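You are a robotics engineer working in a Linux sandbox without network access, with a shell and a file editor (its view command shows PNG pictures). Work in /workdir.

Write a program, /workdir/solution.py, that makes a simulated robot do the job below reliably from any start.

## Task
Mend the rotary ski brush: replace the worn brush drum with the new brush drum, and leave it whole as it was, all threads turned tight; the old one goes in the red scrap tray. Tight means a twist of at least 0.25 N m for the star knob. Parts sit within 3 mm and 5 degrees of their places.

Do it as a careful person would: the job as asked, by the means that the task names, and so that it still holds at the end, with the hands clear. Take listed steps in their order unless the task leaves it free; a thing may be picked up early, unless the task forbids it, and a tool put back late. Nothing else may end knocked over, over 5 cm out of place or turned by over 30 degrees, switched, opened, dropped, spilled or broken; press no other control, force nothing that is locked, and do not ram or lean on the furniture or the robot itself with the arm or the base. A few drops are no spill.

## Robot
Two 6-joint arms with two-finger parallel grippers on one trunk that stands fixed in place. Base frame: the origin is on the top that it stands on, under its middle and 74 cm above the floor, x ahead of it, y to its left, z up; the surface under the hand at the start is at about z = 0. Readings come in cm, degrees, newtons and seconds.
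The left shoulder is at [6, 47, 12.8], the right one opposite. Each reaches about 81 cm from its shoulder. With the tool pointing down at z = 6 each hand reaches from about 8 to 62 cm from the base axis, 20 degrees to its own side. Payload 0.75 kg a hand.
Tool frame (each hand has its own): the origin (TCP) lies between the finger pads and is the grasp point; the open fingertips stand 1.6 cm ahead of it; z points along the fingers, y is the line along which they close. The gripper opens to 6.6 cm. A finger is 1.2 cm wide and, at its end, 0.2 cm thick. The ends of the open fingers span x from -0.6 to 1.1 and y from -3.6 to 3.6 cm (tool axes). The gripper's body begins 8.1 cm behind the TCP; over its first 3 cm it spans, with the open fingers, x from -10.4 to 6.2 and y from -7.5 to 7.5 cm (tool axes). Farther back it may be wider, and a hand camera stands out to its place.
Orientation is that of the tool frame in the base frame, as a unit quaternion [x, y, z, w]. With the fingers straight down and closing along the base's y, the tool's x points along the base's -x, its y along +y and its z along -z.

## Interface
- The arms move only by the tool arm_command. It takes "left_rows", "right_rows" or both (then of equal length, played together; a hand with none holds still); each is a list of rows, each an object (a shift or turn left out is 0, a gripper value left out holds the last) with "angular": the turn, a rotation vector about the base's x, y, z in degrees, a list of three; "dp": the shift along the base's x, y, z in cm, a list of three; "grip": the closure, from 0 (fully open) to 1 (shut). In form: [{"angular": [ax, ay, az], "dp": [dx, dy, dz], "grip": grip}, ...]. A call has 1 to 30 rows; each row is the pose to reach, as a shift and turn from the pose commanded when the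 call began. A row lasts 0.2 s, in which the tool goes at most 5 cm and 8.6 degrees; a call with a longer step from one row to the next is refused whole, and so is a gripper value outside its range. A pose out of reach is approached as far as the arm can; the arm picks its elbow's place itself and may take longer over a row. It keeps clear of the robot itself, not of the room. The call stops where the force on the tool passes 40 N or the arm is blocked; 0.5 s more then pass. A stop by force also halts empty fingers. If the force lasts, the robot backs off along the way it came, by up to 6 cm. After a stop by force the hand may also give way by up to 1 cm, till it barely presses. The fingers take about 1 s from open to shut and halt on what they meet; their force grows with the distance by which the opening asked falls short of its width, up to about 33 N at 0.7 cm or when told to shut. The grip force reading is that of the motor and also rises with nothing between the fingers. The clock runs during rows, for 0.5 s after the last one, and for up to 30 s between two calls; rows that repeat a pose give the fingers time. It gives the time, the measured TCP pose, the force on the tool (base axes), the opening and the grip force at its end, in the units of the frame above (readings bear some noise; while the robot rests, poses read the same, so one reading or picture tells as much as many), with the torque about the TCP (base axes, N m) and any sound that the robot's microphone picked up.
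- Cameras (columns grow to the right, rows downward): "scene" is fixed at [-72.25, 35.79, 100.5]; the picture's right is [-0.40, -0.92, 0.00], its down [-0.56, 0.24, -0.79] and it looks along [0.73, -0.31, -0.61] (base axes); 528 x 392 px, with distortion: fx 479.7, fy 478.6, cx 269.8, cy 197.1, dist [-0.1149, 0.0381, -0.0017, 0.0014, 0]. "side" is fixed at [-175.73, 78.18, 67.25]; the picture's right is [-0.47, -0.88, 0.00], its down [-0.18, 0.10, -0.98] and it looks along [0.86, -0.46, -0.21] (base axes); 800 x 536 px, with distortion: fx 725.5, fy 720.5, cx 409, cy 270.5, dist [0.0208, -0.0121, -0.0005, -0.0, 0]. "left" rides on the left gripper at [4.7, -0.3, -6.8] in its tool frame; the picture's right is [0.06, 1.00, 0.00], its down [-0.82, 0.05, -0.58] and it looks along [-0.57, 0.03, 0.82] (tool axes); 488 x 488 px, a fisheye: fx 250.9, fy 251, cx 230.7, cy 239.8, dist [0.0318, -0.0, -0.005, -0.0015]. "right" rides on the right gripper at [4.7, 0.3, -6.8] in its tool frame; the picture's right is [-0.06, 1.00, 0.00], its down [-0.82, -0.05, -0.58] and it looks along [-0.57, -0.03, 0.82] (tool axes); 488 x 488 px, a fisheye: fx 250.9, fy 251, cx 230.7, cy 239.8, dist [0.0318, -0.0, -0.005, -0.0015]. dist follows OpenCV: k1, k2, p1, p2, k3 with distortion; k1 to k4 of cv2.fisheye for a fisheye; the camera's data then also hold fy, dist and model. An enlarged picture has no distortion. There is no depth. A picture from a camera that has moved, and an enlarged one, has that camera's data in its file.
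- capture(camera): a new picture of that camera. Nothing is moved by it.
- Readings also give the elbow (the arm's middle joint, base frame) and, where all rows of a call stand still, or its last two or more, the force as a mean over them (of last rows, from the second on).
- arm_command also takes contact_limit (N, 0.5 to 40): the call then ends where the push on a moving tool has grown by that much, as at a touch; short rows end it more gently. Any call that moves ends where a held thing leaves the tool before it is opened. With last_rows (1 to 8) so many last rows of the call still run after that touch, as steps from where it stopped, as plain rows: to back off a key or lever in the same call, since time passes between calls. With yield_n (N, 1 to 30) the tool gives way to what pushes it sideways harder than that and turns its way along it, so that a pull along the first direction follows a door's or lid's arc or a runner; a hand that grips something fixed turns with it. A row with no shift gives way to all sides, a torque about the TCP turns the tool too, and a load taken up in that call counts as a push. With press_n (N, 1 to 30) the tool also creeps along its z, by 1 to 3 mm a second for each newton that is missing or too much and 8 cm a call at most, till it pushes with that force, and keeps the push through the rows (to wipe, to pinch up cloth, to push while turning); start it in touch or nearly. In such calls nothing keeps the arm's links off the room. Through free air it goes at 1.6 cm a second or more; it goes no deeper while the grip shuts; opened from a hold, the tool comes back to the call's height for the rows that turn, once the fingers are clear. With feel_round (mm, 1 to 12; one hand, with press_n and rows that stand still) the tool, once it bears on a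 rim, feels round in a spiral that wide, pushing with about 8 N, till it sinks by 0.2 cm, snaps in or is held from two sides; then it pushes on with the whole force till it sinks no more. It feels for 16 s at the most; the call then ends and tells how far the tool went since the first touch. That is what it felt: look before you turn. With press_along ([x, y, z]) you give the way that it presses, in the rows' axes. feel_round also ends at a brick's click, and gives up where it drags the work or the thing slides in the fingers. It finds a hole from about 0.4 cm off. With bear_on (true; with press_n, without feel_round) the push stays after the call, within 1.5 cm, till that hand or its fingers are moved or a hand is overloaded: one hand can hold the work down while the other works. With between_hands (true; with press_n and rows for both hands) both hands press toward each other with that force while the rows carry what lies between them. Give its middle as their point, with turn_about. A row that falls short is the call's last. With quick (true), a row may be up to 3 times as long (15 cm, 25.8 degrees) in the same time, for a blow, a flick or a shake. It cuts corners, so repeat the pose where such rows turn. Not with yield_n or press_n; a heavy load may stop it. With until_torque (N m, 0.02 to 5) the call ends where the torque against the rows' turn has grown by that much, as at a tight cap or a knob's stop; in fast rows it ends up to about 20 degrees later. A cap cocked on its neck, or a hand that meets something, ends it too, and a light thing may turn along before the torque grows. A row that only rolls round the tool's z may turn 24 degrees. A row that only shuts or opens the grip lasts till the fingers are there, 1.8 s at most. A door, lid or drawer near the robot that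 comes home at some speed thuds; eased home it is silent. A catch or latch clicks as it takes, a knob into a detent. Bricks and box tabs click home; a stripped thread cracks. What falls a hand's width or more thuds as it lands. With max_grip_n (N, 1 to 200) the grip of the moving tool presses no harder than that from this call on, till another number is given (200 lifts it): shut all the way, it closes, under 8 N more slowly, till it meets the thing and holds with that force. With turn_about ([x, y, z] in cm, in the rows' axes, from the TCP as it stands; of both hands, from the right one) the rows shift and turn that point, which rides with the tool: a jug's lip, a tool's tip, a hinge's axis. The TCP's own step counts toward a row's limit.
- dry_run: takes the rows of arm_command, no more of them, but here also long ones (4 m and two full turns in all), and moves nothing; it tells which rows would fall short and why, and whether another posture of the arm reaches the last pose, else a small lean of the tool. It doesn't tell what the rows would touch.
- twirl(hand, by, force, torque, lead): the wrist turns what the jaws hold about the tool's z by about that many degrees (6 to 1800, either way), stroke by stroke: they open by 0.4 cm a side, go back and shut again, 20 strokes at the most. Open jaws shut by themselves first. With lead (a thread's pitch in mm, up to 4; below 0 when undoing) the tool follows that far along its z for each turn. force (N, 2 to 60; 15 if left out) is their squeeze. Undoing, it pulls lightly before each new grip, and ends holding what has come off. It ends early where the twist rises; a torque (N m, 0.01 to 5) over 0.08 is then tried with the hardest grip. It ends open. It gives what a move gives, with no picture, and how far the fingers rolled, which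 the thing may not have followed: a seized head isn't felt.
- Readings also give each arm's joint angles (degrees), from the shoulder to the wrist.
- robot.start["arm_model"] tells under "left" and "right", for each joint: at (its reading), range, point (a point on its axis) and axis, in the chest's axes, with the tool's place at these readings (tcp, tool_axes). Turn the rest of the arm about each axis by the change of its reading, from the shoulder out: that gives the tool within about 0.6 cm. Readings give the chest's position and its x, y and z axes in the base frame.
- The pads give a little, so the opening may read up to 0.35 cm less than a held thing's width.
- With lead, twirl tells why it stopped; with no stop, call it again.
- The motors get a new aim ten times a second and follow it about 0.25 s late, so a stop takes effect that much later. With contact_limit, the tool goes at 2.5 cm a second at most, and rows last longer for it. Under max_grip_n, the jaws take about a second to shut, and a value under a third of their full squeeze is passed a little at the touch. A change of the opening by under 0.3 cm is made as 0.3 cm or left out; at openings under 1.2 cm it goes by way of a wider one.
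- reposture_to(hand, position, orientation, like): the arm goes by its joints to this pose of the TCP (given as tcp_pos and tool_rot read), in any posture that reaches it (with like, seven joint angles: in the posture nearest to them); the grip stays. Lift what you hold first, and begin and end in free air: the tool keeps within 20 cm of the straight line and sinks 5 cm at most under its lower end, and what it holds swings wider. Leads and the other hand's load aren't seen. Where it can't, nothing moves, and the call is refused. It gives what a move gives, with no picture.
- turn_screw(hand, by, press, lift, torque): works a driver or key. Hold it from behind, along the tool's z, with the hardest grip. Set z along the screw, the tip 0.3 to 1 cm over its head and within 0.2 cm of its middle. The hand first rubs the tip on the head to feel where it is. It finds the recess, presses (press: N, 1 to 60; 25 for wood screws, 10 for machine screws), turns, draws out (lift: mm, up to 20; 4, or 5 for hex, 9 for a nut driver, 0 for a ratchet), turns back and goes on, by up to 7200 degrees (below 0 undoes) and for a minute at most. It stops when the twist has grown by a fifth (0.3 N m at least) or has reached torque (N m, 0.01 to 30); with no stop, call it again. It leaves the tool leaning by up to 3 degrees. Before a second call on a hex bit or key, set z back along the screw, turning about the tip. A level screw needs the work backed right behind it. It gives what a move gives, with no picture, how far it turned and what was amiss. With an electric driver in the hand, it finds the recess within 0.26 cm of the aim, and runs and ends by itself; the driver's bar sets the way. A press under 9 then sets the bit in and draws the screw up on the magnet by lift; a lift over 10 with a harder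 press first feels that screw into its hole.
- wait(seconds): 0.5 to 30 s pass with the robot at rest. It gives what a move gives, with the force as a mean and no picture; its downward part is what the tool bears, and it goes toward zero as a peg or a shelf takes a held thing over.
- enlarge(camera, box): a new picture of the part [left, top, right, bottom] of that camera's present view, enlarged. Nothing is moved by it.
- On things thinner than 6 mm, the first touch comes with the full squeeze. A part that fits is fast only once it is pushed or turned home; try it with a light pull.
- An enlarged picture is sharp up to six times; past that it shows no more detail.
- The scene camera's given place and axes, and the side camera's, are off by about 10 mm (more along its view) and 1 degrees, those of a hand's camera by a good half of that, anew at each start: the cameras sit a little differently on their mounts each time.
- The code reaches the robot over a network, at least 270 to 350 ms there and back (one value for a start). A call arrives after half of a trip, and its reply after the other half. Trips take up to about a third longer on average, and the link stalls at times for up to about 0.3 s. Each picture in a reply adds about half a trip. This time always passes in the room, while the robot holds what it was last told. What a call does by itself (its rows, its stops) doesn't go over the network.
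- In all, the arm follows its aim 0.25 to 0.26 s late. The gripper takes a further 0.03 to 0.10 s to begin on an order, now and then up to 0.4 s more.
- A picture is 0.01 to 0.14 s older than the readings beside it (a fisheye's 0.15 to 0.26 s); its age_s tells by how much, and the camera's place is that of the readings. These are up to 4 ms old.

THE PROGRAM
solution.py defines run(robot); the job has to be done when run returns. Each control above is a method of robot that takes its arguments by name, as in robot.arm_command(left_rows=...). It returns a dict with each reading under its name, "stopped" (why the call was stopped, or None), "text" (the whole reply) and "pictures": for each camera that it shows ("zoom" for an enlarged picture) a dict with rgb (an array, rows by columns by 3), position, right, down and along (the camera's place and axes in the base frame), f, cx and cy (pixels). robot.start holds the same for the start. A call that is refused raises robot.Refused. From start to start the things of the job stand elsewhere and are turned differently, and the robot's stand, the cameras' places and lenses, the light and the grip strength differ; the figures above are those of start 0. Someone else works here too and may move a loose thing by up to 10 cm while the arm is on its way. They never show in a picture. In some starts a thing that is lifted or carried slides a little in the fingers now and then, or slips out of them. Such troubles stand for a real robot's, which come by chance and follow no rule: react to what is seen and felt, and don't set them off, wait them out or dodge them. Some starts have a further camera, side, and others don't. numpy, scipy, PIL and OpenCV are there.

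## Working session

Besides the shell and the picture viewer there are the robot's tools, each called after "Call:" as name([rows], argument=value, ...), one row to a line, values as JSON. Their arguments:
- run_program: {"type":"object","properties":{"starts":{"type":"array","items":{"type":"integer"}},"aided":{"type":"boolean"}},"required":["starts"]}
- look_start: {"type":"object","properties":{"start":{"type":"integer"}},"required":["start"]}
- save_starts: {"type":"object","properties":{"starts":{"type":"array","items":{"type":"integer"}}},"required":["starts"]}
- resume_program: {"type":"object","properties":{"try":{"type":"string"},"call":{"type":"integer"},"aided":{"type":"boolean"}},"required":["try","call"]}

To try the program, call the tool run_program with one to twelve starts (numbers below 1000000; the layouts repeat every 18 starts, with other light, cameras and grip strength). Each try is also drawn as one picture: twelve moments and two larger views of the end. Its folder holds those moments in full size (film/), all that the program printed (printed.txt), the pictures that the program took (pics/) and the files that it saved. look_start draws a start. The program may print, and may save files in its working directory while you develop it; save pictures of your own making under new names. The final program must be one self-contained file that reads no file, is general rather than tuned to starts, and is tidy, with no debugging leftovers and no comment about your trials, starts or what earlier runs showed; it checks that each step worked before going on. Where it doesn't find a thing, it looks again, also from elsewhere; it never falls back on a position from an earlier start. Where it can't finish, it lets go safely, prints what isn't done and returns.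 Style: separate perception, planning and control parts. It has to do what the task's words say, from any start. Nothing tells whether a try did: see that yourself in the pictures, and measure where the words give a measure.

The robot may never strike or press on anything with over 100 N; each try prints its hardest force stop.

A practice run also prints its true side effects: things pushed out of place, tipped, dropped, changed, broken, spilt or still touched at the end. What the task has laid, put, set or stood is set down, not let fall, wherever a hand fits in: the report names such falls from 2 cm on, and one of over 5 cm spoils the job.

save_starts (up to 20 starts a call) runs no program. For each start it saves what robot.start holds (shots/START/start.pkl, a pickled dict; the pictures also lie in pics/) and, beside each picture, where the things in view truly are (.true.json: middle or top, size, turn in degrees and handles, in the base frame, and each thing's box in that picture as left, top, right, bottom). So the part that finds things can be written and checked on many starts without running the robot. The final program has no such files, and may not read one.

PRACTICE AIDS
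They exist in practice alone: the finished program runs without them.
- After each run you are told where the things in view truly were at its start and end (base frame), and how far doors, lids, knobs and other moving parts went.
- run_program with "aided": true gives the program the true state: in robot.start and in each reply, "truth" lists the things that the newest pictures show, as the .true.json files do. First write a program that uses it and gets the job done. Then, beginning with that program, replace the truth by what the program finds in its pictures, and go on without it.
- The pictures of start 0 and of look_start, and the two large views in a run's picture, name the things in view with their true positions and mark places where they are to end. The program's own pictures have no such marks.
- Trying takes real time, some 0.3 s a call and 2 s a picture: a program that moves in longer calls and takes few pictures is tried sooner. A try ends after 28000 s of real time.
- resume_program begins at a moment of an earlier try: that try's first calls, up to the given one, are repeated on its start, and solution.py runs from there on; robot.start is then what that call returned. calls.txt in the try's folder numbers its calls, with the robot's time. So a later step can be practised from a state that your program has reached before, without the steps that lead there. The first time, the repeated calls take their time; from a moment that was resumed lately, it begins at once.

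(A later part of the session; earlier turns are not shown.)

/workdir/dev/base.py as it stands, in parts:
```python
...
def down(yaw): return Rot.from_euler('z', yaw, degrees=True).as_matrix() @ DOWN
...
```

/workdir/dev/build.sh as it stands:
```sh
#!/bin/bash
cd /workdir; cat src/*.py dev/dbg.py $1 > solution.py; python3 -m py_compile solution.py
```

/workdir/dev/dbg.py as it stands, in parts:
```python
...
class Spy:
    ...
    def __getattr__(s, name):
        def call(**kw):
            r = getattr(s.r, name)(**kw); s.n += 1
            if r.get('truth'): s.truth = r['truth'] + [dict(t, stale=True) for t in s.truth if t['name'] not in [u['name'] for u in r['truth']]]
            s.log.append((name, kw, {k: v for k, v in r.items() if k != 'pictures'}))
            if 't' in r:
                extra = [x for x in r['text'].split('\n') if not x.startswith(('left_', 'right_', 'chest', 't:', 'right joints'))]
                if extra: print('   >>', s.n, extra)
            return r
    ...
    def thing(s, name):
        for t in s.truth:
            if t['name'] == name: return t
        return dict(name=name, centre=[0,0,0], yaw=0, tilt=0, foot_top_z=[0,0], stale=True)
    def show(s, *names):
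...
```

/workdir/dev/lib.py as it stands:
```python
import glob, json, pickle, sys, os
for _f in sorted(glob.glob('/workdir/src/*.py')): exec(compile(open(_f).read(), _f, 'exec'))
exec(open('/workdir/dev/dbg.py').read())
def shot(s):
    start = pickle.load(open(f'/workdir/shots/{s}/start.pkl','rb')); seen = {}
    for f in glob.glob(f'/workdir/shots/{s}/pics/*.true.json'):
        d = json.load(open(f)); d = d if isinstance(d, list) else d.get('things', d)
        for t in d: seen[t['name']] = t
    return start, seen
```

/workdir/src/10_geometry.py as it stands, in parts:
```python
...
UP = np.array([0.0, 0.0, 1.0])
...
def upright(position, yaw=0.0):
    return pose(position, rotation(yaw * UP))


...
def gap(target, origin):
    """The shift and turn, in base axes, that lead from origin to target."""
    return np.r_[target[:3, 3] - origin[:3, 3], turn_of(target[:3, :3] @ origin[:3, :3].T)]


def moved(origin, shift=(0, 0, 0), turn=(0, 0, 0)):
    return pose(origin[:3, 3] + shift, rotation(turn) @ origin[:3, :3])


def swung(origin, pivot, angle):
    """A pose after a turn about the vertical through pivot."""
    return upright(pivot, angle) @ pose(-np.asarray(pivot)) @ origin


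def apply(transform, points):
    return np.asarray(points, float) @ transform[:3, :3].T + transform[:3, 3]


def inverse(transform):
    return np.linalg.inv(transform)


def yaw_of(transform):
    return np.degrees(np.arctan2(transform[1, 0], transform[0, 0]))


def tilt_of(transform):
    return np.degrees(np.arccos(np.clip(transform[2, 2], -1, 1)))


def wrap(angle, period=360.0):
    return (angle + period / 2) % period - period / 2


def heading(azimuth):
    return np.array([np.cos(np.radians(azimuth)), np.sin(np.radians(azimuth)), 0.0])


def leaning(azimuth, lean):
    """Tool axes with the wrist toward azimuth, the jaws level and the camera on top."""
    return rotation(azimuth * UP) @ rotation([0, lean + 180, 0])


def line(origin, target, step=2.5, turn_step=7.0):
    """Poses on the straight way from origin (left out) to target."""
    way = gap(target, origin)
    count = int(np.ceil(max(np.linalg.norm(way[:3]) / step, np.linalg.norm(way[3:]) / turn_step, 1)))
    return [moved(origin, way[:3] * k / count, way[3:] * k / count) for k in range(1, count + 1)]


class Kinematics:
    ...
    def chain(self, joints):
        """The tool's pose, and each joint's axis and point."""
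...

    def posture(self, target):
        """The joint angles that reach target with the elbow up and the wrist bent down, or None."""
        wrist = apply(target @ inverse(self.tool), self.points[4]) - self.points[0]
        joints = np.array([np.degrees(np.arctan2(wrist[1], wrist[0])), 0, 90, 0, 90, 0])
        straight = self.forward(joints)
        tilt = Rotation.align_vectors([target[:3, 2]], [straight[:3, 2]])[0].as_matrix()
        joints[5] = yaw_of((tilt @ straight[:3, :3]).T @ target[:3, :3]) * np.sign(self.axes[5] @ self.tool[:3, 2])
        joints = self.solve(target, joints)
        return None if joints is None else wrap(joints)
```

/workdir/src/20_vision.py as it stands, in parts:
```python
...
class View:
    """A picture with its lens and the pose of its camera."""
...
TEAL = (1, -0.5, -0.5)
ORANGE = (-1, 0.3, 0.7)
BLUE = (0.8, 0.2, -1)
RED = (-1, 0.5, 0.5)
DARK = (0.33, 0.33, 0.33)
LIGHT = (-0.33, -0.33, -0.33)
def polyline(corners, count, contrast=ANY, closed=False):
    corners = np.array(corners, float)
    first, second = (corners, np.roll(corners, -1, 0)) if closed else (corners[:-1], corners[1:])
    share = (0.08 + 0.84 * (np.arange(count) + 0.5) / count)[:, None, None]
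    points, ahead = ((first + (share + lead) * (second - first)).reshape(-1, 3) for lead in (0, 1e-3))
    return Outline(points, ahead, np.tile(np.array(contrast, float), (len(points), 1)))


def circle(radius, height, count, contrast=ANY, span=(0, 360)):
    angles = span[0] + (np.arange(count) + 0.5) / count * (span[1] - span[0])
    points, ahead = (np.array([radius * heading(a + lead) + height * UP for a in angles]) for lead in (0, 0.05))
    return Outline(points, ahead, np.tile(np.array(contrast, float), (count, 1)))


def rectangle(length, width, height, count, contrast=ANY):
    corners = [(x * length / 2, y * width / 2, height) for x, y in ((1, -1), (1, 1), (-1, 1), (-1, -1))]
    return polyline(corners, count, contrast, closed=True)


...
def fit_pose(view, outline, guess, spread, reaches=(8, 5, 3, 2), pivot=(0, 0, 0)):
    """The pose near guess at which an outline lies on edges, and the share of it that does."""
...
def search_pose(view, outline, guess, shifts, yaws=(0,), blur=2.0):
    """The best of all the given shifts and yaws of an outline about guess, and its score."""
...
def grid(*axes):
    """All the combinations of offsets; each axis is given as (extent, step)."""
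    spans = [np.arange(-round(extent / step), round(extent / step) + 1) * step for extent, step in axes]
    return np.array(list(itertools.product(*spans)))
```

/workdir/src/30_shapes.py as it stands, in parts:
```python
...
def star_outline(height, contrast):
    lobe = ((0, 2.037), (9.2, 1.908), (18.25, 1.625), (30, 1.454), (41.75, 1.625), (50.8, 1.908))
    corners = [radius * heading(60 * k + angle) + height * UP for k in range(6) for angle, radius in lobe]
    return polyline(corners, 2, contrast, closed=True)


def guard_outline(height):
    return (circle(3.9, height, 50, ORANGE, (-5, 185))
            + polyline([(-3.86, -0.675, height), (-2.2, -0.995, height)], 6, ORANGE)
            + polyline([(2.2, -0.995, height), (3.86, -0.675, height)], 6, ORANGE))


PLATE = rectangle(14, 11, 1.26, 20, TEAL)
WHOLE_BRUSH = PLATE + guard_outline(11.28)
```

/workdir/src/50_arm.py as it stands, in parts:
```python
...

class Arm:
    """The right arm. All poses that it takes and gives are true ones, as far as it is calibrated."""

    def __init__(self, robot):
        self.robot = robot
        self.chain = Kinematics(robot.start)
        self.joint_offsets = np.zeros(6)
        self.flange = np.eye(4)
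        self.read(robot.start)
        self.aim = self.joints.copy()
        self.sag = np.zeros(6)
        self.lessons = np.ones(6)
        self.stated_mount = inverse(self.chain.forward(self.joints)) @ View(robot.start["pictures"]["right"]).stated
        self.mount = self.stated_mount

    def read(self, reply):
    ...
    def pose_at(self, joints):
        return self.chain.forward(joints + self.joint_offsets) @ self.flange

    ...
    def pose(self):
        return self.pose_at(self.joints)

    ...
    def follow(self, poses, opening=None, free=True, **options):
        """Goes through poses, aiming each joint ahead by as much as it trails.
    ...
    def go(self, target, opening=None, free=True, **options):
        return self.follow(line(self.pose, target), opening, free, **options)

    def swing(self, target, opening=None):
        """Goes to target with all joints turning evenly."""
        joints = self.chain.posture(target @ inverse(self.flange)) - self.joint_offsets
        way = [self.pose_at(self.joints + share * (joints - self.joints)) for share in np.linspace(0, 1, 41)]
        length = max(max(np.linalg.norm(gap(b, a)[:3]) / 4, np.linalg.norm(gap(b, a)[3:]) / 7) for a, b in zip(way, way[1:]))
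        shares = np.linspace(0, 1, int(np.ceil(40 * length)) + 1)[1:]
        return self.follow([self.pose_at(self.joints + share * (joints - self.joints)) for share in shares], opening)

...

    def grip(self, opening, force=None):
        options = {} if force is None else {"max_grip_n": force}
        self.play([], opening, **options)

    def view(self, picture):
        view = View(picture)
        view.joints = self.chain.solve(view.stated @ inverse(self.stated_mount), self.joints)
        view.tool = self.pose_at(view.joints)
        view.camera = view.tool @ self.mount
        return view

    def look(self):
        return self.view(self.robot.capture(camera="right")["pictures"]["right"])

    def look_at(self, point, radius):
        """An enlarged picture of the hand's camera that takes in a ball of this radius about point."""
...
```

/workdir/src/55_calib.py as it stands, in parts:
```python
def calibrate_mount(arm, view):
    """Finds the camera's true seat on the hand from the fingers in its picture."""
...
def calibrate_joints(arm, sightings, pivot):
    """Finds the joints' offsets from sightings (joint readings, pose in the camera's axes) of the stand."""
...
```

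```bash
cd /workdir; python3 - <<'EOF'
s = open('src/30_shapes.py').read()
s = s[:s.index('def guard_outline')]
s += '''def guard_outline(height):
    return (circle(3.9, height, 50, ORANGE, (-5, 185))
            + polyline([(-3.86, -0.675, height), (-2.2, -0.995, height)], 6, ORANGE)
            + polyline([(2.2, -0.995, height), (3.86, -0.675, height)], 6, ORANGE))


def hexagon(radius, height, contrast):
    return polyline([radius * heading(60 * k) + height * UP for k in range(6)], 4, contrast, closed=True)


@dataclass(frozen=True, eq=False)
class Thing:
    """What is known of a thing beforehand. Its origin is the middle of its foot."""
    name: str
    outline: Outline        # its edges as seen from above
    face: float             # the height of most of those
    period: float           # the turn after which it looks the same; 0 for a round thing
    size: tuple             # half length, half width, rounding, height


@dataclass(frozen=True, eq=False)
class Part(Thing):
    """A thing that sits on the stand's shaft."""
    seat: float             # the height of its foot there
    bore: float             # how far over its foot its bore begins
    grasp: float            # how far over its foot the TCP holds it
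    setback: float          # how far the TCP then stands back from its axis
    width: float            # what the jaws then read


SHAFT_TIP = 13.2
PLATE = rectangle(14, 11, 1.26, 20, TEAL)
WHOLE_BRUSH = PLATE + guard_outline(11.28)

STAND = Thing("stand", PLATE, 1.26, 180, (7, 5.5, 0, 1.3))
TRAY = Thing("scrap tray", rectangle(14, 12, 3, 16, RED), 3, 180, (7, 6, 0, 3))
KNOB = Part("star knob", star_outline(2.22, DARK), 2.22, 60, (0, 0, 2.1, 2.3),
            seat=12.4, bore=0, grasp=1.7, setback=0, width=3.55)
GUARD = Part("dust guard", guard_outline(8.08) + circle(0.445, 9.2, 16), 8.08, 360, (0, 0, 3.9, 9.2),
             seat=3.2, bore=7.8, grasp=9.6, setback=0.85, width=2.18)
DISC = Part("clamp disc", circle(2.18, 1.19, 60, LIGHT) + circle(0.47, 1.2, 20, DARK), 1.2, 0, (0, 0, 2.2, 1.2),
            seat=9.8, bore=0, grasp=1.55, setback=0.6, width=4.28)
WORN_DRUM = Part("worn drum", circle(1.87, 7, 48) + hexagon(0.62, 7, DARK), 7, 60, (0, 0, 2.7, 7),
                 seat=2.8, bore=0, grasp=5.5, setback=0, width=5.22)
NEW_DRUM = Part("new drum", circle(1.87, 7, 48, BLUE) + hexagon(0.62, 7, DARK), 7, 60, (0, 0, 2.7, 7),
                seat=2.8, bore=0, grasp=5.5, setback=0, width=5.18)


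'''
open('src/30_shapes.py','w').write(s)
EOF
cat > src/60_planning.py <<'EOF'
# =============================================================================
# Planning: where the hand has room
# =============================================================================

LEAN = 42                       # puts the camera over the part and keeps the shoulder off the trunk
SHOULDER_LIMIT = 76.0           # past this turn of the first joint the arm meets the trunk
AMPLE = 4.0                     # more room than this is no better
ROBOT_BLOCKS = (((0, 0, 0), (0, 0, 5.5, 60)), ((6, -47, 0), (0, 0, 10, 6)))
HAND_BALLS = np.array([         # x, y, z in tool axes, and radius
    (0.2, 3.4, 0.9, 0.7), (0.2, -3.4, 0.9, 0.7), (0.0, 3.9, -1.5, 1.4), (0.0, -3.9, -1.5, 1.4),
    (0.0, 4.2, -4.7, 2.2), (0.0, -4.2, -4.7, 2.2), (0.0, 5.0, -9.8, 2.8), (0.0, -5.0, -9.8, 2.8),
    (-9.3, 1.0, -10.6, 1.5), (-9.3, -1.0, -10.6, 1.5), (-7.5, 0.0, -13.0, 3.2), (-5.0, 0.0, -10.5, 2.4),
    (5.0, 0.0, -9.0, 3.2), (0.0, 0.0, -11.0, 3.5), (0.0, 0.0, -16.0, 4.5), (0.0, 0.0, -21.0, 5.5),
])


def hand_pose(position, azimuth):
    return pose(position, leaning(azimuth, LEAN))


def azimuth_of(tool):
    """The direction in which the wrist lies, seen from the TCP."""
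    return np.degrees(np.arctan2(-tool[0, 1], tool[1, 1]))


def grasp_pose(part, place, azimuth):
    return hand_pose(place[:3, 3] + part.grasp * UP + part.setback * heading(azimuth), azimuth)


def at_height(transform, height):
    return moved(transform, (height - transform[2, 3]) * UP)


def block_distance(points, place, size):
    """How far points are from an upright block with rounded corners."""
    local = apply(inverse(place), points)
    beyond = np.abs(local[..., :2]) - size[:2]
    aside = np.linalg.norm(np.maximum(beyond, 0), axis=-1) + np.minimum(beyond.max(-1), 0) - size[2]
    return column_distance(aside, local[..., 2] - size[3])


def column_distance(aside, above):
    return np.hypot(np.maximum(aside, 0), np.maximum(above, 0)) + np.minimum(np.maximum(aside, above), 0)


class Planner:
    """Chooses poses and ways for the hand among the things on the table."""

    def __init__(self, arm, table):
        self.arm = arm
        self.table = table

    def distance(self, points, ignore=()):
        """How far points are from all that stands on the table."""
        blocks = [(upright(place), size) for place, size in ROBOT_BLOCKS]
        blocks += [(place, thing.size) for thing, place in self.table.places.items() if thing not in ignore]
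        if STAND in self.table.places and STAND not in ignore:
            blocks.append((self.table.places[STAND], (0, 0, 0.8, SHAFT_TIP)))
        return np.min([self.table.clutter_distance(points)] + [block_distance(points, *block) for block in blocks], 0)

    def clearance(self, tool, ignore=(), load=None):
        """The least gap between the hand, with what it carries, and anything else."""
        centres, radii = apply(tool, HAND_BALLS[:, :3]), HAND_BALLS[:, 3]
        if load is not None:
            part, hold = load
            rim = [part.size[2] * heading(azimuth) for azimuth in range(0, 360, 45)]
            centres, radii = np.r_[centres, apply(tool @ hold, rim)], np.r_[radii, np.zeros(len(rim))]
        return float((self.distance(centres, ignore) - radii).min())

    def freedom(self, tool):
        """How many degrees the joints stay from their limits in this pose."""
        joints = self.arm.posture(tool)
        if joints is None:
            return -np.inf
        low, high = self.arm.chain.range.T
        return min((joints - low).min(), (high - joints).min(), SHOULDER_LIMIT - abs(joints[0]))

    def comfort(self, tool, ignore=()):
        """Positive where the hand can work in this pose and come down to it; the more the better."""
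        freedom = min(self.freedom(tool), self.freedom(moved(tool, 12 * UP)))
        if freedom < 1:
            return -np.inf
        return min(self.clearance(tool, ignore), AMPLE) + 0.2 * min(freedom, 12)

    def azimuths(self, place, yaw=0.0, step=10):
        """The directions to consider for the wrist: on the arm's outer side, at whole steps from yaw."""
        outward = yaw_toward(place[:3, 3] - self.arm.shoulder)
        return [outward + turn for turn in wrap(np.arange(0, 360, step) + yaw - outward) if -175 < turn < -30]

    def route(self, target, ignore=(), load=None):
        """The lowest clear way to target: up, across and down."""
        start = self.arm.pose
        best, best_room = None, -np.inf
        for height in np.arange(min(start[2, 3], target[2, 3]), 42, 2.0):
            ends = [at_height(end, max(height, end[2, 3])) for end in (start, target)]
            if min(map(self.freedom, ends)) < 0:
                continue
            across = self.arm.sweep(*ends)
            room = min(self.clearance(tool, ignore, load) for tool in across)
            if room > best_room + 0.3:
                best, best_room = line(start, ends[0]) + across + line(ends[1], target), room
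            if room >= min(2.5, *(self.clearance(at_height(end, 42), ignore, load) for end in ends)):
                break
        return best


EOF
python3 - <<'EOF'
s = open('/workdir/src/50_arm.py').read()
a = s.index('    def swing('); b = s.index('    def grip(')
s = s[:a] + '''    def posture(self, target):
        joints = self.chain.posture(target @ inverse(self.flange))
        return None if joints is None else joints - self.joint_offsets

    def sweep(self, origin, target):
        """Poses on the way from origin (left out) to target on which all joints turn evenly."""
        first, last = self.posture(origin), self.posture(target)
        way = [self.pose_at(joints) for joints in np.linspace(first, last, 11)]
        steps = np.array([gap(b, a) for a, b in zip(way, way[1:])]).reshape(-1, 2, 3)
        count = int(np.ceil(10 * (np.linalg.norm(steps, axis=2) / (4, 7)).max() + 1e-6))
        return [self.pose_at(joints) for joints in np.linspace(first, last, count + 1)[1:]]

''' + s[b:]
s = s.replace("""        self.aim = self.joints.copy()
        self.sag = np.zeros(6)
""", """        self.shoulder = self.chain.points[0]
        self.sag = USUAL_SAG.copy()
        self.aim = self.joints + self.sag
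""")
s = s.replace("\n\n\nclass Arm:", "\nUSUAL_SAG = np.array([0, -0.5, -0.5, 0, 0.05, 0])             # how far weight does\n\n\nclass Arm:")
open('/workdir/src/50_arm.py','w').write(s)
s = open('/workdir/src/10_geometry.py').read()
s = s.replace('''def tilt_of''', '''def yaw_toward(direction):
    return np.degrees(np.arctan2(direction[1], direction[0]))


def tilt_of''')
s = s.replace("return np.degrees(np.arctan2(transform[1, 0], transform[0, 0]))", "return yaw_toward(transform[:3, 0])")
s = s.replace("joints = np.array([np.degrees(np.arctan2(wrist[1], wrist[0])), 0, 90, 0, 90, 0])", "joints = np.array([yaw_toward(wrist), 0, 90, 0, 90, 0])")
open('/workdir/src/10_geometry.py','w').write(s)
EOF
python3 - <<'EOF'
exec(open('/workdir/dev/lib.py').read())
import time
class R: pass
class T:
    def __init__(s): s.places = {}; s.leaf = None
    def clutter_distance(s, p): return block_distance(p, s.leaf, (21, 9.7, 0, 26.5)) if s.leaf is not None else np.full(p.shape[:-1], 99.)
L = {}
for f in glob.glob('/workdir/runs/018_*/views.pkl'):
    n = int(f.split('start')[1].split('/')[0]) % 18; L[n] = {t['name']: t for t in pickle.load(open(f,'rb'))[1]}
for s in range(18):
    start, seen = shot(s); seen = {**L.get(s, {}), **seen}; r = R(); r.start = start; arm = Arm(r); tb = T(); pl = Planner(arm, tb)
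    P = lambda n: upright(np.r_[seen[n]['centre'][:2], 0], seen[n]['yaw'])
    if 'leaflet' in seen: tb.leaf = P('leaflet')
    S = upright(np.r_[seen['star knob']['centre'][:2], 0], -45)
    tb.places = {STAND: S, NEW_DRUM: P('new brush drum'), GUARD: moved(S, [0,0,3.2]), KNOB: moved(S,[0,0,12.4])}
    if 'red scrap tray' in seen: tb.places[TRAY] = P('red scrap tray')
    t0 = time.time(); D = tb.places[NEW_DRUM]
    c = {round(a): round(pl.comfort(grasp_pose(NEW_DRUM, D, a), [NEW_DRUM]),1) for a in pl.azimuths(D)}
    print(s, 'leaf' if tb.leaf is not None else '    ', 'drum', {k:v for k,v in c.items() if v > 0}, round(time.time()-t0,2))
    W = moved(S, [0,0,2.8]); c = {round(a): round(pl.comfort(grasp_pose(WORN_DRUM, W, a), [STAND, GUARD, KNOB]),1) for a in pl.azimuths(W)}
    print('      stand', {k:v for k,v in c.items() if v > 0})
EOF
```

```text
0 leaf drum {-70: np.float64(2.9), -60: np.float64(3.9), -50: np.float64(4.6), -40: np.float64(4.2), -30: np.float64(2.8), -20: np.float64(0.6)} 0.11
      stand {0: np.float64(5.1), 10: np.float64(4.8), 20: np.float64(4.4), -50: np.float64(4.5), -40: np.float64(5.1), -30: np.float64(5.3), -20: np.float64(5.4), -10: np.float64(5.3)}
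1 leaf drum {-130: 5.1, -120: 5.1, -110: 5.5, -100: 6.4, -90: 6.1, -80: 5.7, -70: 5.5, -60: 4.8, -50: 4.1, -40: 3.3, -30: 1.9, -20: 0.4} 0.09
      stand {0: np.float64(5.8), 10: np.float64(5.5), 20: np.float64(4.9), 30: np.float64(3.7), -60: np.float64(5.0), -50: np.float64(5.6), -40: np.float64(6.0), -30: np.float64(6.1), -20: np.float64(6.1), -10: np.float64(6.0)}
2 leaf drum {-150: 5.8, -140: 6.4, -130: 6.4, -120: 6.4, -110: 6.4, -100: 6.4, -90: 6.4, -80: 6.4, -70: 5.6, -60: 4.3, -50: 3.2, -40: np.float64(1.3)} 0.11
      stand {0: 6.4, 10: 6.4, 20: np.float64(6.4), 30: np.float64(5.9), 40: np.float64(5.3), 50: np.float64(4.8), -80: np.float64(5.5), -70: 6.4, -60: 6.4, -50: 6.4, -40: 6.4, -30: 6.4, -20: 6.4, -10: 6.4}
3 leaf drum {0: 3.6, 10: 4.1, -120: np.float64(0.2), -110: np.float64(0.6), -100: np.float64(1.2), -90: np.float64(1.9), -80: 2.3, -70: 2.1, -60: 2.0, -50: 2.0, -40: 2.2, -30: 2.5, -20: 3.0, -10: 3.3} 0.09
      stand {0: np.float64(5.1), 10: np.float64(4.8), 20: np.float64(4.4), -50: np.float64(4.5), -40: np.float64(5.0), -30: np.float64(5.3), -20: np.float64(5.4), -10: np.float64(5.3)}
4 leaf drum {0: 6.4, 10: 6.4, 20: 6.4, 30: 5.3, -100: 6.1, -90: 6.2, -80: 6.4, -70: 6.4, -60: 6.4, -50: 6.4, -40: 6.4, -30: 6.4, -20: 6.4, -10: 6.4} 0.09
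      stand {0: np.float64(2.6), 10: np.float64(3.2), 20: np.float64(4.4), -50: np.float64(4.5), -40: np.float64(3.4), -30: np.float64(2.8), -20: np.float64(2.9), -10: np.float64(2.8)}
5      drum {-140: np.float64(1.6), -130: np.float64(2.0), -120: 2.8, -110: 4.9, -100: 6.4, -90: 6.4, -80: 6.4, -70: 6.4, -60: 6.4, -50: 6.4, -40: 6.4, -30: 6.4, -20: 6.4, -10: 6.4} 0.1
      stand {0: 6.4, 10: 6.4, 20: np.float64(6.4), 30: np.float64(5.9), 40: np.float64(5.3), 50: np.float64(4.8), -80: np.float64(5.5), -70: 6.4, -60: 6.4, -50: 6.4, -40: 6.4, -30: 6.4, -20: 6.4, -10: 6.4}
6      drum {-150: np.float64(6.2), -140: 6.4, -130: 6.4, -120: 6.1, -110: 6.0, -100: 6.1, -90: 6.2, -80: 6.2, -70: 6.3, -60: 6.4} 0.17
      stand {0: 6.4, 10: 6.4, 20: np.float64(6.4), 30: np.float64(5.9), 40: np.float64(5.3), 50: np.float64(4.8), -80: np.float64(5.5), -70: 6.4, -60: 6.4, -50: 6.4, -40: 6.4, -30: 6.4, -20: 6.4, -10: 6.4}
7      drum {0: 3.3, 10: 3.7, 20: 4.2, -110: np.float64(0.4), -100: np.float64(1.0), -90: np.float64(1.7), -80: 2.3, -70: 2.0, -60: 1.9, -50: 1.9, -40: 2.0, -30: 2.2, -20: 2.6, -10: 3.1} 0.1
      stand {0: 6.4, 10: 6.4, 20: np.float64(6.4), 30: np.float64(5.9), 40: np.float64(5.3), 50: np.float64(4.8), -80: np.float64(4.5), -70: 5.4, -60: 6.1, -50: 6.4, -40: 6.4, -30: 6.4, -20: 6.4, -10: 6.4}
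8      drum {0: 5.1, 10: 5.1, 20: 5.1, 30: 5.1, -110: np.float64(1.0), -100: np.float64(1.4), -90: np.float64(2.0), -80: 3.0, -70: 5.3, -60: 5.9, -50: 6.1, -40: 6.4, -30: 6.4, -20: 5.8, -10: 5.3} 0.09
      stand {0: 6.4, 10: 6.4, 20: np.float64(6.4), 30: np.float64(5.9), 40: np.float64(5.3), 50: np.float64(4.8), -80: np.float64(3.0), -70: 3.9, -60: 3.9, -50: 4.0, -40: 5.3, -30: 6.4, -20: 6.4, -10: 6.4}
9      drum {-150: 6.4, -140: 6.4, -130: 6.4, -120: 6.4, -110: 6.4, -100: 6.4, -90: 6.4, -80: 6.4, -70: 6.4, -60: 6.4, -50: 6.4, -40: 6.4, -30: np.float64(5.2)} 0.09
      stand {0: 6.4, 10: 6.4, 20: np.float64(6.4), 30: np.float64(5.9), 40: np.float64(5.3), 50: np.float64(4.8), -80: np.float64(5.5), -70: 6.4, -60: 6.4, -50: 6.4, -40: 6.4, -30: 6.4, -20: 6.4, -10: 6.4}
10      drum {-150: 6.4, -140: 6.4, -130: 6.4, -120: 6.4, -110: 6.4, -100: 6.4, -90: 6.4, -80: 6.4, -70: 6.4, -60: 6.4} 0.14
      stand {0: 6.4, 10: 6.4, 20: np.float64(6.4), 30: np.float64(5.9), 40: np.float64(5.3), 50: np.float64(4.8), -80: np.float64(5.5), -70: 6.4, -60: 6.4, -50: 6.4, -40: 6.4, -30: 6.4, -20: 6.4, -10: 6.4}
11 leaf drum {-140: 6.4, -130: 6.4, -120: 6.4, -110: 6.4, -100: 6.4, -90: 6.4, -80: 6.4, -70: 6.4, -60: 6.4, -50: 6.4, -40: 6.4, -30: 5.7, -20: np.float64(3.6), -10: np.float64(0.6)} 0.09
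      stand {0: np.float64(5.1), 10: np.float64(4.8), 20: np.float64(4.4), -50: np.float64(4.5), -40: np.float64(5.1), -30: np.float64(5.3), -20: np.float64(5.4), -10: np.float64(5.3)}
12 leaf drum {0: 1.0, -110: 5.1, -100: 5.1, -90: 5.1, -80: 5.1, -70: 5.1, -60: 5.1, -50: 5.1, -40: 5.1, -30: 5.7, -20: 4.9, -10: 2.9} 0.09
      stand {0: 4.4, 10: 4.3, 20: np.float64(4.4), 30: np.float64(5.0), 40: np.float64(5.3), 50: np.float64(4.8), -80: np.float64(5.5), -70: 6.4, -60: 6.4, -50: 6.4, -40: 6.4, -30: 6.4, -20: 6.4, -10: 5.4}
13      drum {-150: np.float64(6.2), -140: 6.4, -130: 6.4, -120: 6.4, -110: 6.4, -100: 6.4, -90: 6.4, -80: 6.4, -70: 6.4, -60: 6.4, -50: 6.4, -40: np.float64(6.3), -30: np.float64(4.7)} 0.1
      stand {0: 6.4, 10: 6.4, 20: np.float64(6.4), 30: np.float64(5.9), 40: np.float64(5.3), 50: np.float64(4.8), -80: np.float64(5.5), -70: 6.4, -60: 6.4, -50: 6.4, -40: 6.4, -30: 6.4, -20: 6.4, -10: 6.4}
14 leaf drum {0: 1.3, -100: 2.7, -90: 3.0, -80: 3.8, -70: 4.9, -60: 6.2, -50: 6.4, -40: 6.4, -30: 6.4, -20: 5.2, -10: 3.1} 0.08
      stand {0: 6.4, 10: 6.3, 20: np.float64(4.5), 30: np.float64(3.3), 40: np.float64(2.8), 50: np.float64(2.2), -80: np.float64(5.5), -70: 6.4, -60: 6.4, -50: 6.4, -40: 6.4, -30: 6.4, -20: 6.4, -10: 6.4}
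15 leaf drum {0: np.float64(5.4), -130: 5.1, -120: 5.1, -110: 5.5, -100: 6.4, -90: 6.0, -80: 5.7, -70: 5.5, -60: 5.4, -50: 5.3, -40: 5.4, -30: 5.3, -20: 5.2, -10: 5.3} 0.09
      stand {0: np.float64(5.8), 10: np.float64(5.5), 20: np.float64(4.9), 30: np.float64(3.6), -60: np.float64(5.0), -50: np.float64(5.6), -40: np.float64(6.0), -30: np.float64(6.1), -20: np.float64(6.1), -10: np.float64(6.0)}
16 leaf drum {0: 1.7, 10: 1.9, 20: 2.3, 30: 2.6, 40: np.float64(2.6), 50: np.float64(2.1), -70: np.float64(0.4), -60: np.float64(1.0), -50: np.float64(1.6), -40: 1.9, -30: 1.7, -20: 1.6, -10: 1.6} 0.09
      stand {0: np.float64(5.8), 10: np.float64(5.5), 20: np.float64(4.9), 30: np.float64(3.7), -60: np.float64(5.0), -50: np.float64(5.6), -40: np.float64(6.0), -30: np.float64(6.1), -20: np.float64(6.1), -10: np.float64(6.0)}
17      drum {0: 6.4, 10: np.float64(6.1), 20: np.float64(5.2), -110: 6.0, -100: 5.7, -90: 5.2, -80: 5.1, -70: 5.1, -60: 5.9, -50: 6.4, -40: 6.4, -30: 6.4, -20: 6.4, -10: 6.4} 0.08
      stand {0: 3.9, 10: 3.9, 20: np.float64(4.2), 30: np.float64(5.2), 40: np.float64(5.3), 50: np.float64(4.8), -80: np.float64(5.5), -70: 6.4, -60: 6.4, -50: 6.4, -40: 6.4, -30: 6.4, -20: 5.2, -10: 4.0}
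```

```bash
cd /workdir; sed -i 's/((6, -47, 0), (0, 0, 10, 6)))/((6, -47, 0), (0, 0, 10, 3)), ((6, -47, 0), (0, 0, 6, 20)))/' src/60_planning.py
cat > dev/e20.py <<'EOF'
class TruthTable:
    def __init__(s): s.places = {}; s.leaf = None
    def clutter_distance(s, p): return block_distance(p, s.leaf, (21, 9.7, 0, 26.5)) if s.leaf is not None else np.full(p.shape[:-1], 99.)
def run(robot):
    robot = Spy(robot); arm = Arm(robot); views = []
    try: main(robot, arm, views)
    finally: pickle.dump((views, robot.log, robot.start.get('truth'), dict(off=arm.joint_offsets, flange=arm.flange, mount=arm.mount)), open('views.pkl', 'wb'))
def main(robot, arm, views):
    def keep(tag, v): views.append((tag, v.picture, v.joints, list(robot.truth)))
    calibrate_mount(arm, View(robot.start['pictures']['right']))
    keep('start', arm.view(robot.start['pictures']['right']))
    for p, az in (((38,-40,32), -90), ((33,-22,32), -70), ((15,-22,30), -30)):
        arm.follow(arm.sweep(arm.pose, pose(p, leaning(az, 35))))
        keep(str(p), arm.look())
    P = lambda n: upright(np.r_[robot.thing(n)['centre'][:2], 0], robot.thing(n)['yaw'])
    S = P('star knob')[:3,3]; stand = upright(S, -45); piv = np.array([0, 0, 14.]); sights = []
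    for dx, dy, z, az, tl in ((0,0,24,-14,38), (5,-3,21,-70,35), (0,0,18,-45,42), (6,-2,19,-14,20), (0,0,19,-14,55), (0,0,18,15,42), (0,0,18,-14,38)):
        arm.go(pose(S+[dx,dy,z], leaning(az, tl)))
        v = arm.look_at(S+[0,0,11], 7.5); keep('calib', v)
        g, sc = search_pose(v, WHOLE_BRUSH, stand, grid((3,.2),(3,.2),(0,1)), blur=4)
        T, q = fit_pose(v, WHOLE_BRUSH, g, (2,2,2,5,5,5), (20,12,8,5,3,2), piv)
        if q > 0.6: sights.append((v.joints, inverse(v.camera) @ T))
    stand, res = calibrate_joints(arm, sights, piv)
    print('calib', len(sights), 'stand', stand[:3,3], S, round(yaw_of(stand),1), 'off', arm.joint_offsets, 'res', np.abs(res).max(0))
    cal = lambda T: swung(T, [6,-47,0], yaw_toward(stand[:3,3]-arm.shoulder) - yaw_toward(S-arm.shoulder))
    tb = TruthTable(); pl = Planner(arm, tb); tb.leaf = cal(P('leaflet'))
    tb.places = {STAND: stand, GUARD: moved(stand, [0,0,3.2]), KNOB: moved(stand, [0,0,12.4]), TRAY: cal(P('red scrap tray'))}
    name = 'new brush drum'
    for attempt in range(3):
        D = tb.places[NEW_DRUM] = cal(P(name)); before = P(name)
        az = max(pl.azimuths(D), key=lambda a: pl.comfort(grasp_pose(NEW_DRUM, D, a), [NEW_DRUM]) - 0.001*abs(a+14))
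        G = grasp_pose(NEW_DRUM, D, az)
        arm.follow(pl.route(moved(G, 6*UP))); keep('hover wide', arm.look())
        if np.linalg.norm(gap(P(name), before)[:2]) > 1: print('NUDGED at hover', gap(P(name), before), arm.reply['t']); continue
        v = arm.look_at(D[:3,3]+[0,0,7], 4); keep('hover', v)
        g, sc = search_pose(v, NEW_DRUM.outline, D, grid((1.5,.1),(1.5,.1),(0,1)), np.arange(0,60,6), blur=2.5)
        F, q = fit_pose(v, NEW_DRUM.outline, g, (1,1,.3,.1,.1,10), (8,5,3,2), (0,0,7)); print('drum az', round(az), round(sc,2), round(q,2), gap(F, D))
        F = at_height(F, 0); G = grasp_pose(NEW_DRUM, F, az)
        arm.go(moved(G, 3*UP)); arm.go(G); print('at', gap(arm.pose, G)[:3], robot.thing(name)['centre'])
        if np.linalg.norm(gap(P(name), before)[:2]) > 1: print('NUDGED at grasp', gap(P(name), before)); arm.go(moved(G, 12*UP)); continue
        break
    arm.grip(0); hold = inverse(arm.pose) @ F; del tb.places[NEW_DRUM]
    def true_hold():
        t = robot.thing(name); c = apply(cal(np.eye(4)), t['centre']); return apply(inverse(arm.pose), c), t
    h0 = true_hold()[0]
    def rep(tag):
        h, t = true_hold(); print(tag, arm.reply['t'], 'w', arm.opening, 'slide', h-h0, t['tilt'], t['foot_top_z'][0])
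        return arm.opening > 4.5
    top = hand_pose(stand[:3,3] + [0,0,22], -14)
    for k in range(2):
        for tag, way in (('lift', lambda: line(arm.pose, moved(G, 3*UP))), ('carry', lambda: pl.route(top, load=(NEW_DRUM, hold))), ('back', lambda: pl.route(moved(G, 3*UP), load=(NEW_DRUM, hold)))):
            ok = arm.follow(way())
            if not rep(tag) or not ok:
                robot.wait(seconds=1); keep('lost', arm.look()); robot.capture(camera='scene'); print('LOST', robot.thing(name)); return
            if tag == 'carry': keep('held', arm.look_at(arm.pose[:3,3]+[0,0,1.5], 3.2))
        arm.go(G, free=False); arm.grip(6.6)
        if k == 0: arm.grip(0); hold = inverse(arm.pose) @ F; h0 = true_hold()[0]
    arm.go(moved(G, 6*UP))
    Y = tb.places[TRAY]; az = max(pl.azimuths(Y), key=lambda a: pl.comfort(grasp_pose(NEW_DRUM, Y, a)))
    tb.places[NEW_DRUM] = F; before = P('red scrap tray')
    arm.follow(pl.route(hand_pose(Y[:3,3]+[0,0,11], az))); keep('tray', arm.look()); print('tray moved', gap(P('red scrap tray'), before)[[0,1,5]], 'sag', arm.sag)
EOF
python3 - <<'EOF'
s = open('/workdir/dev/dbg.py').read()
s = s.replace("if extra: print('   >>', s.n, extra)", "if extra: print('   >>', s.n, str(extra)[:260])")
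open('/workdir/dev/dbg.py','w').write(s)
EOF
dev/build.sh dev/e20.py
```

```text
(no output)
```

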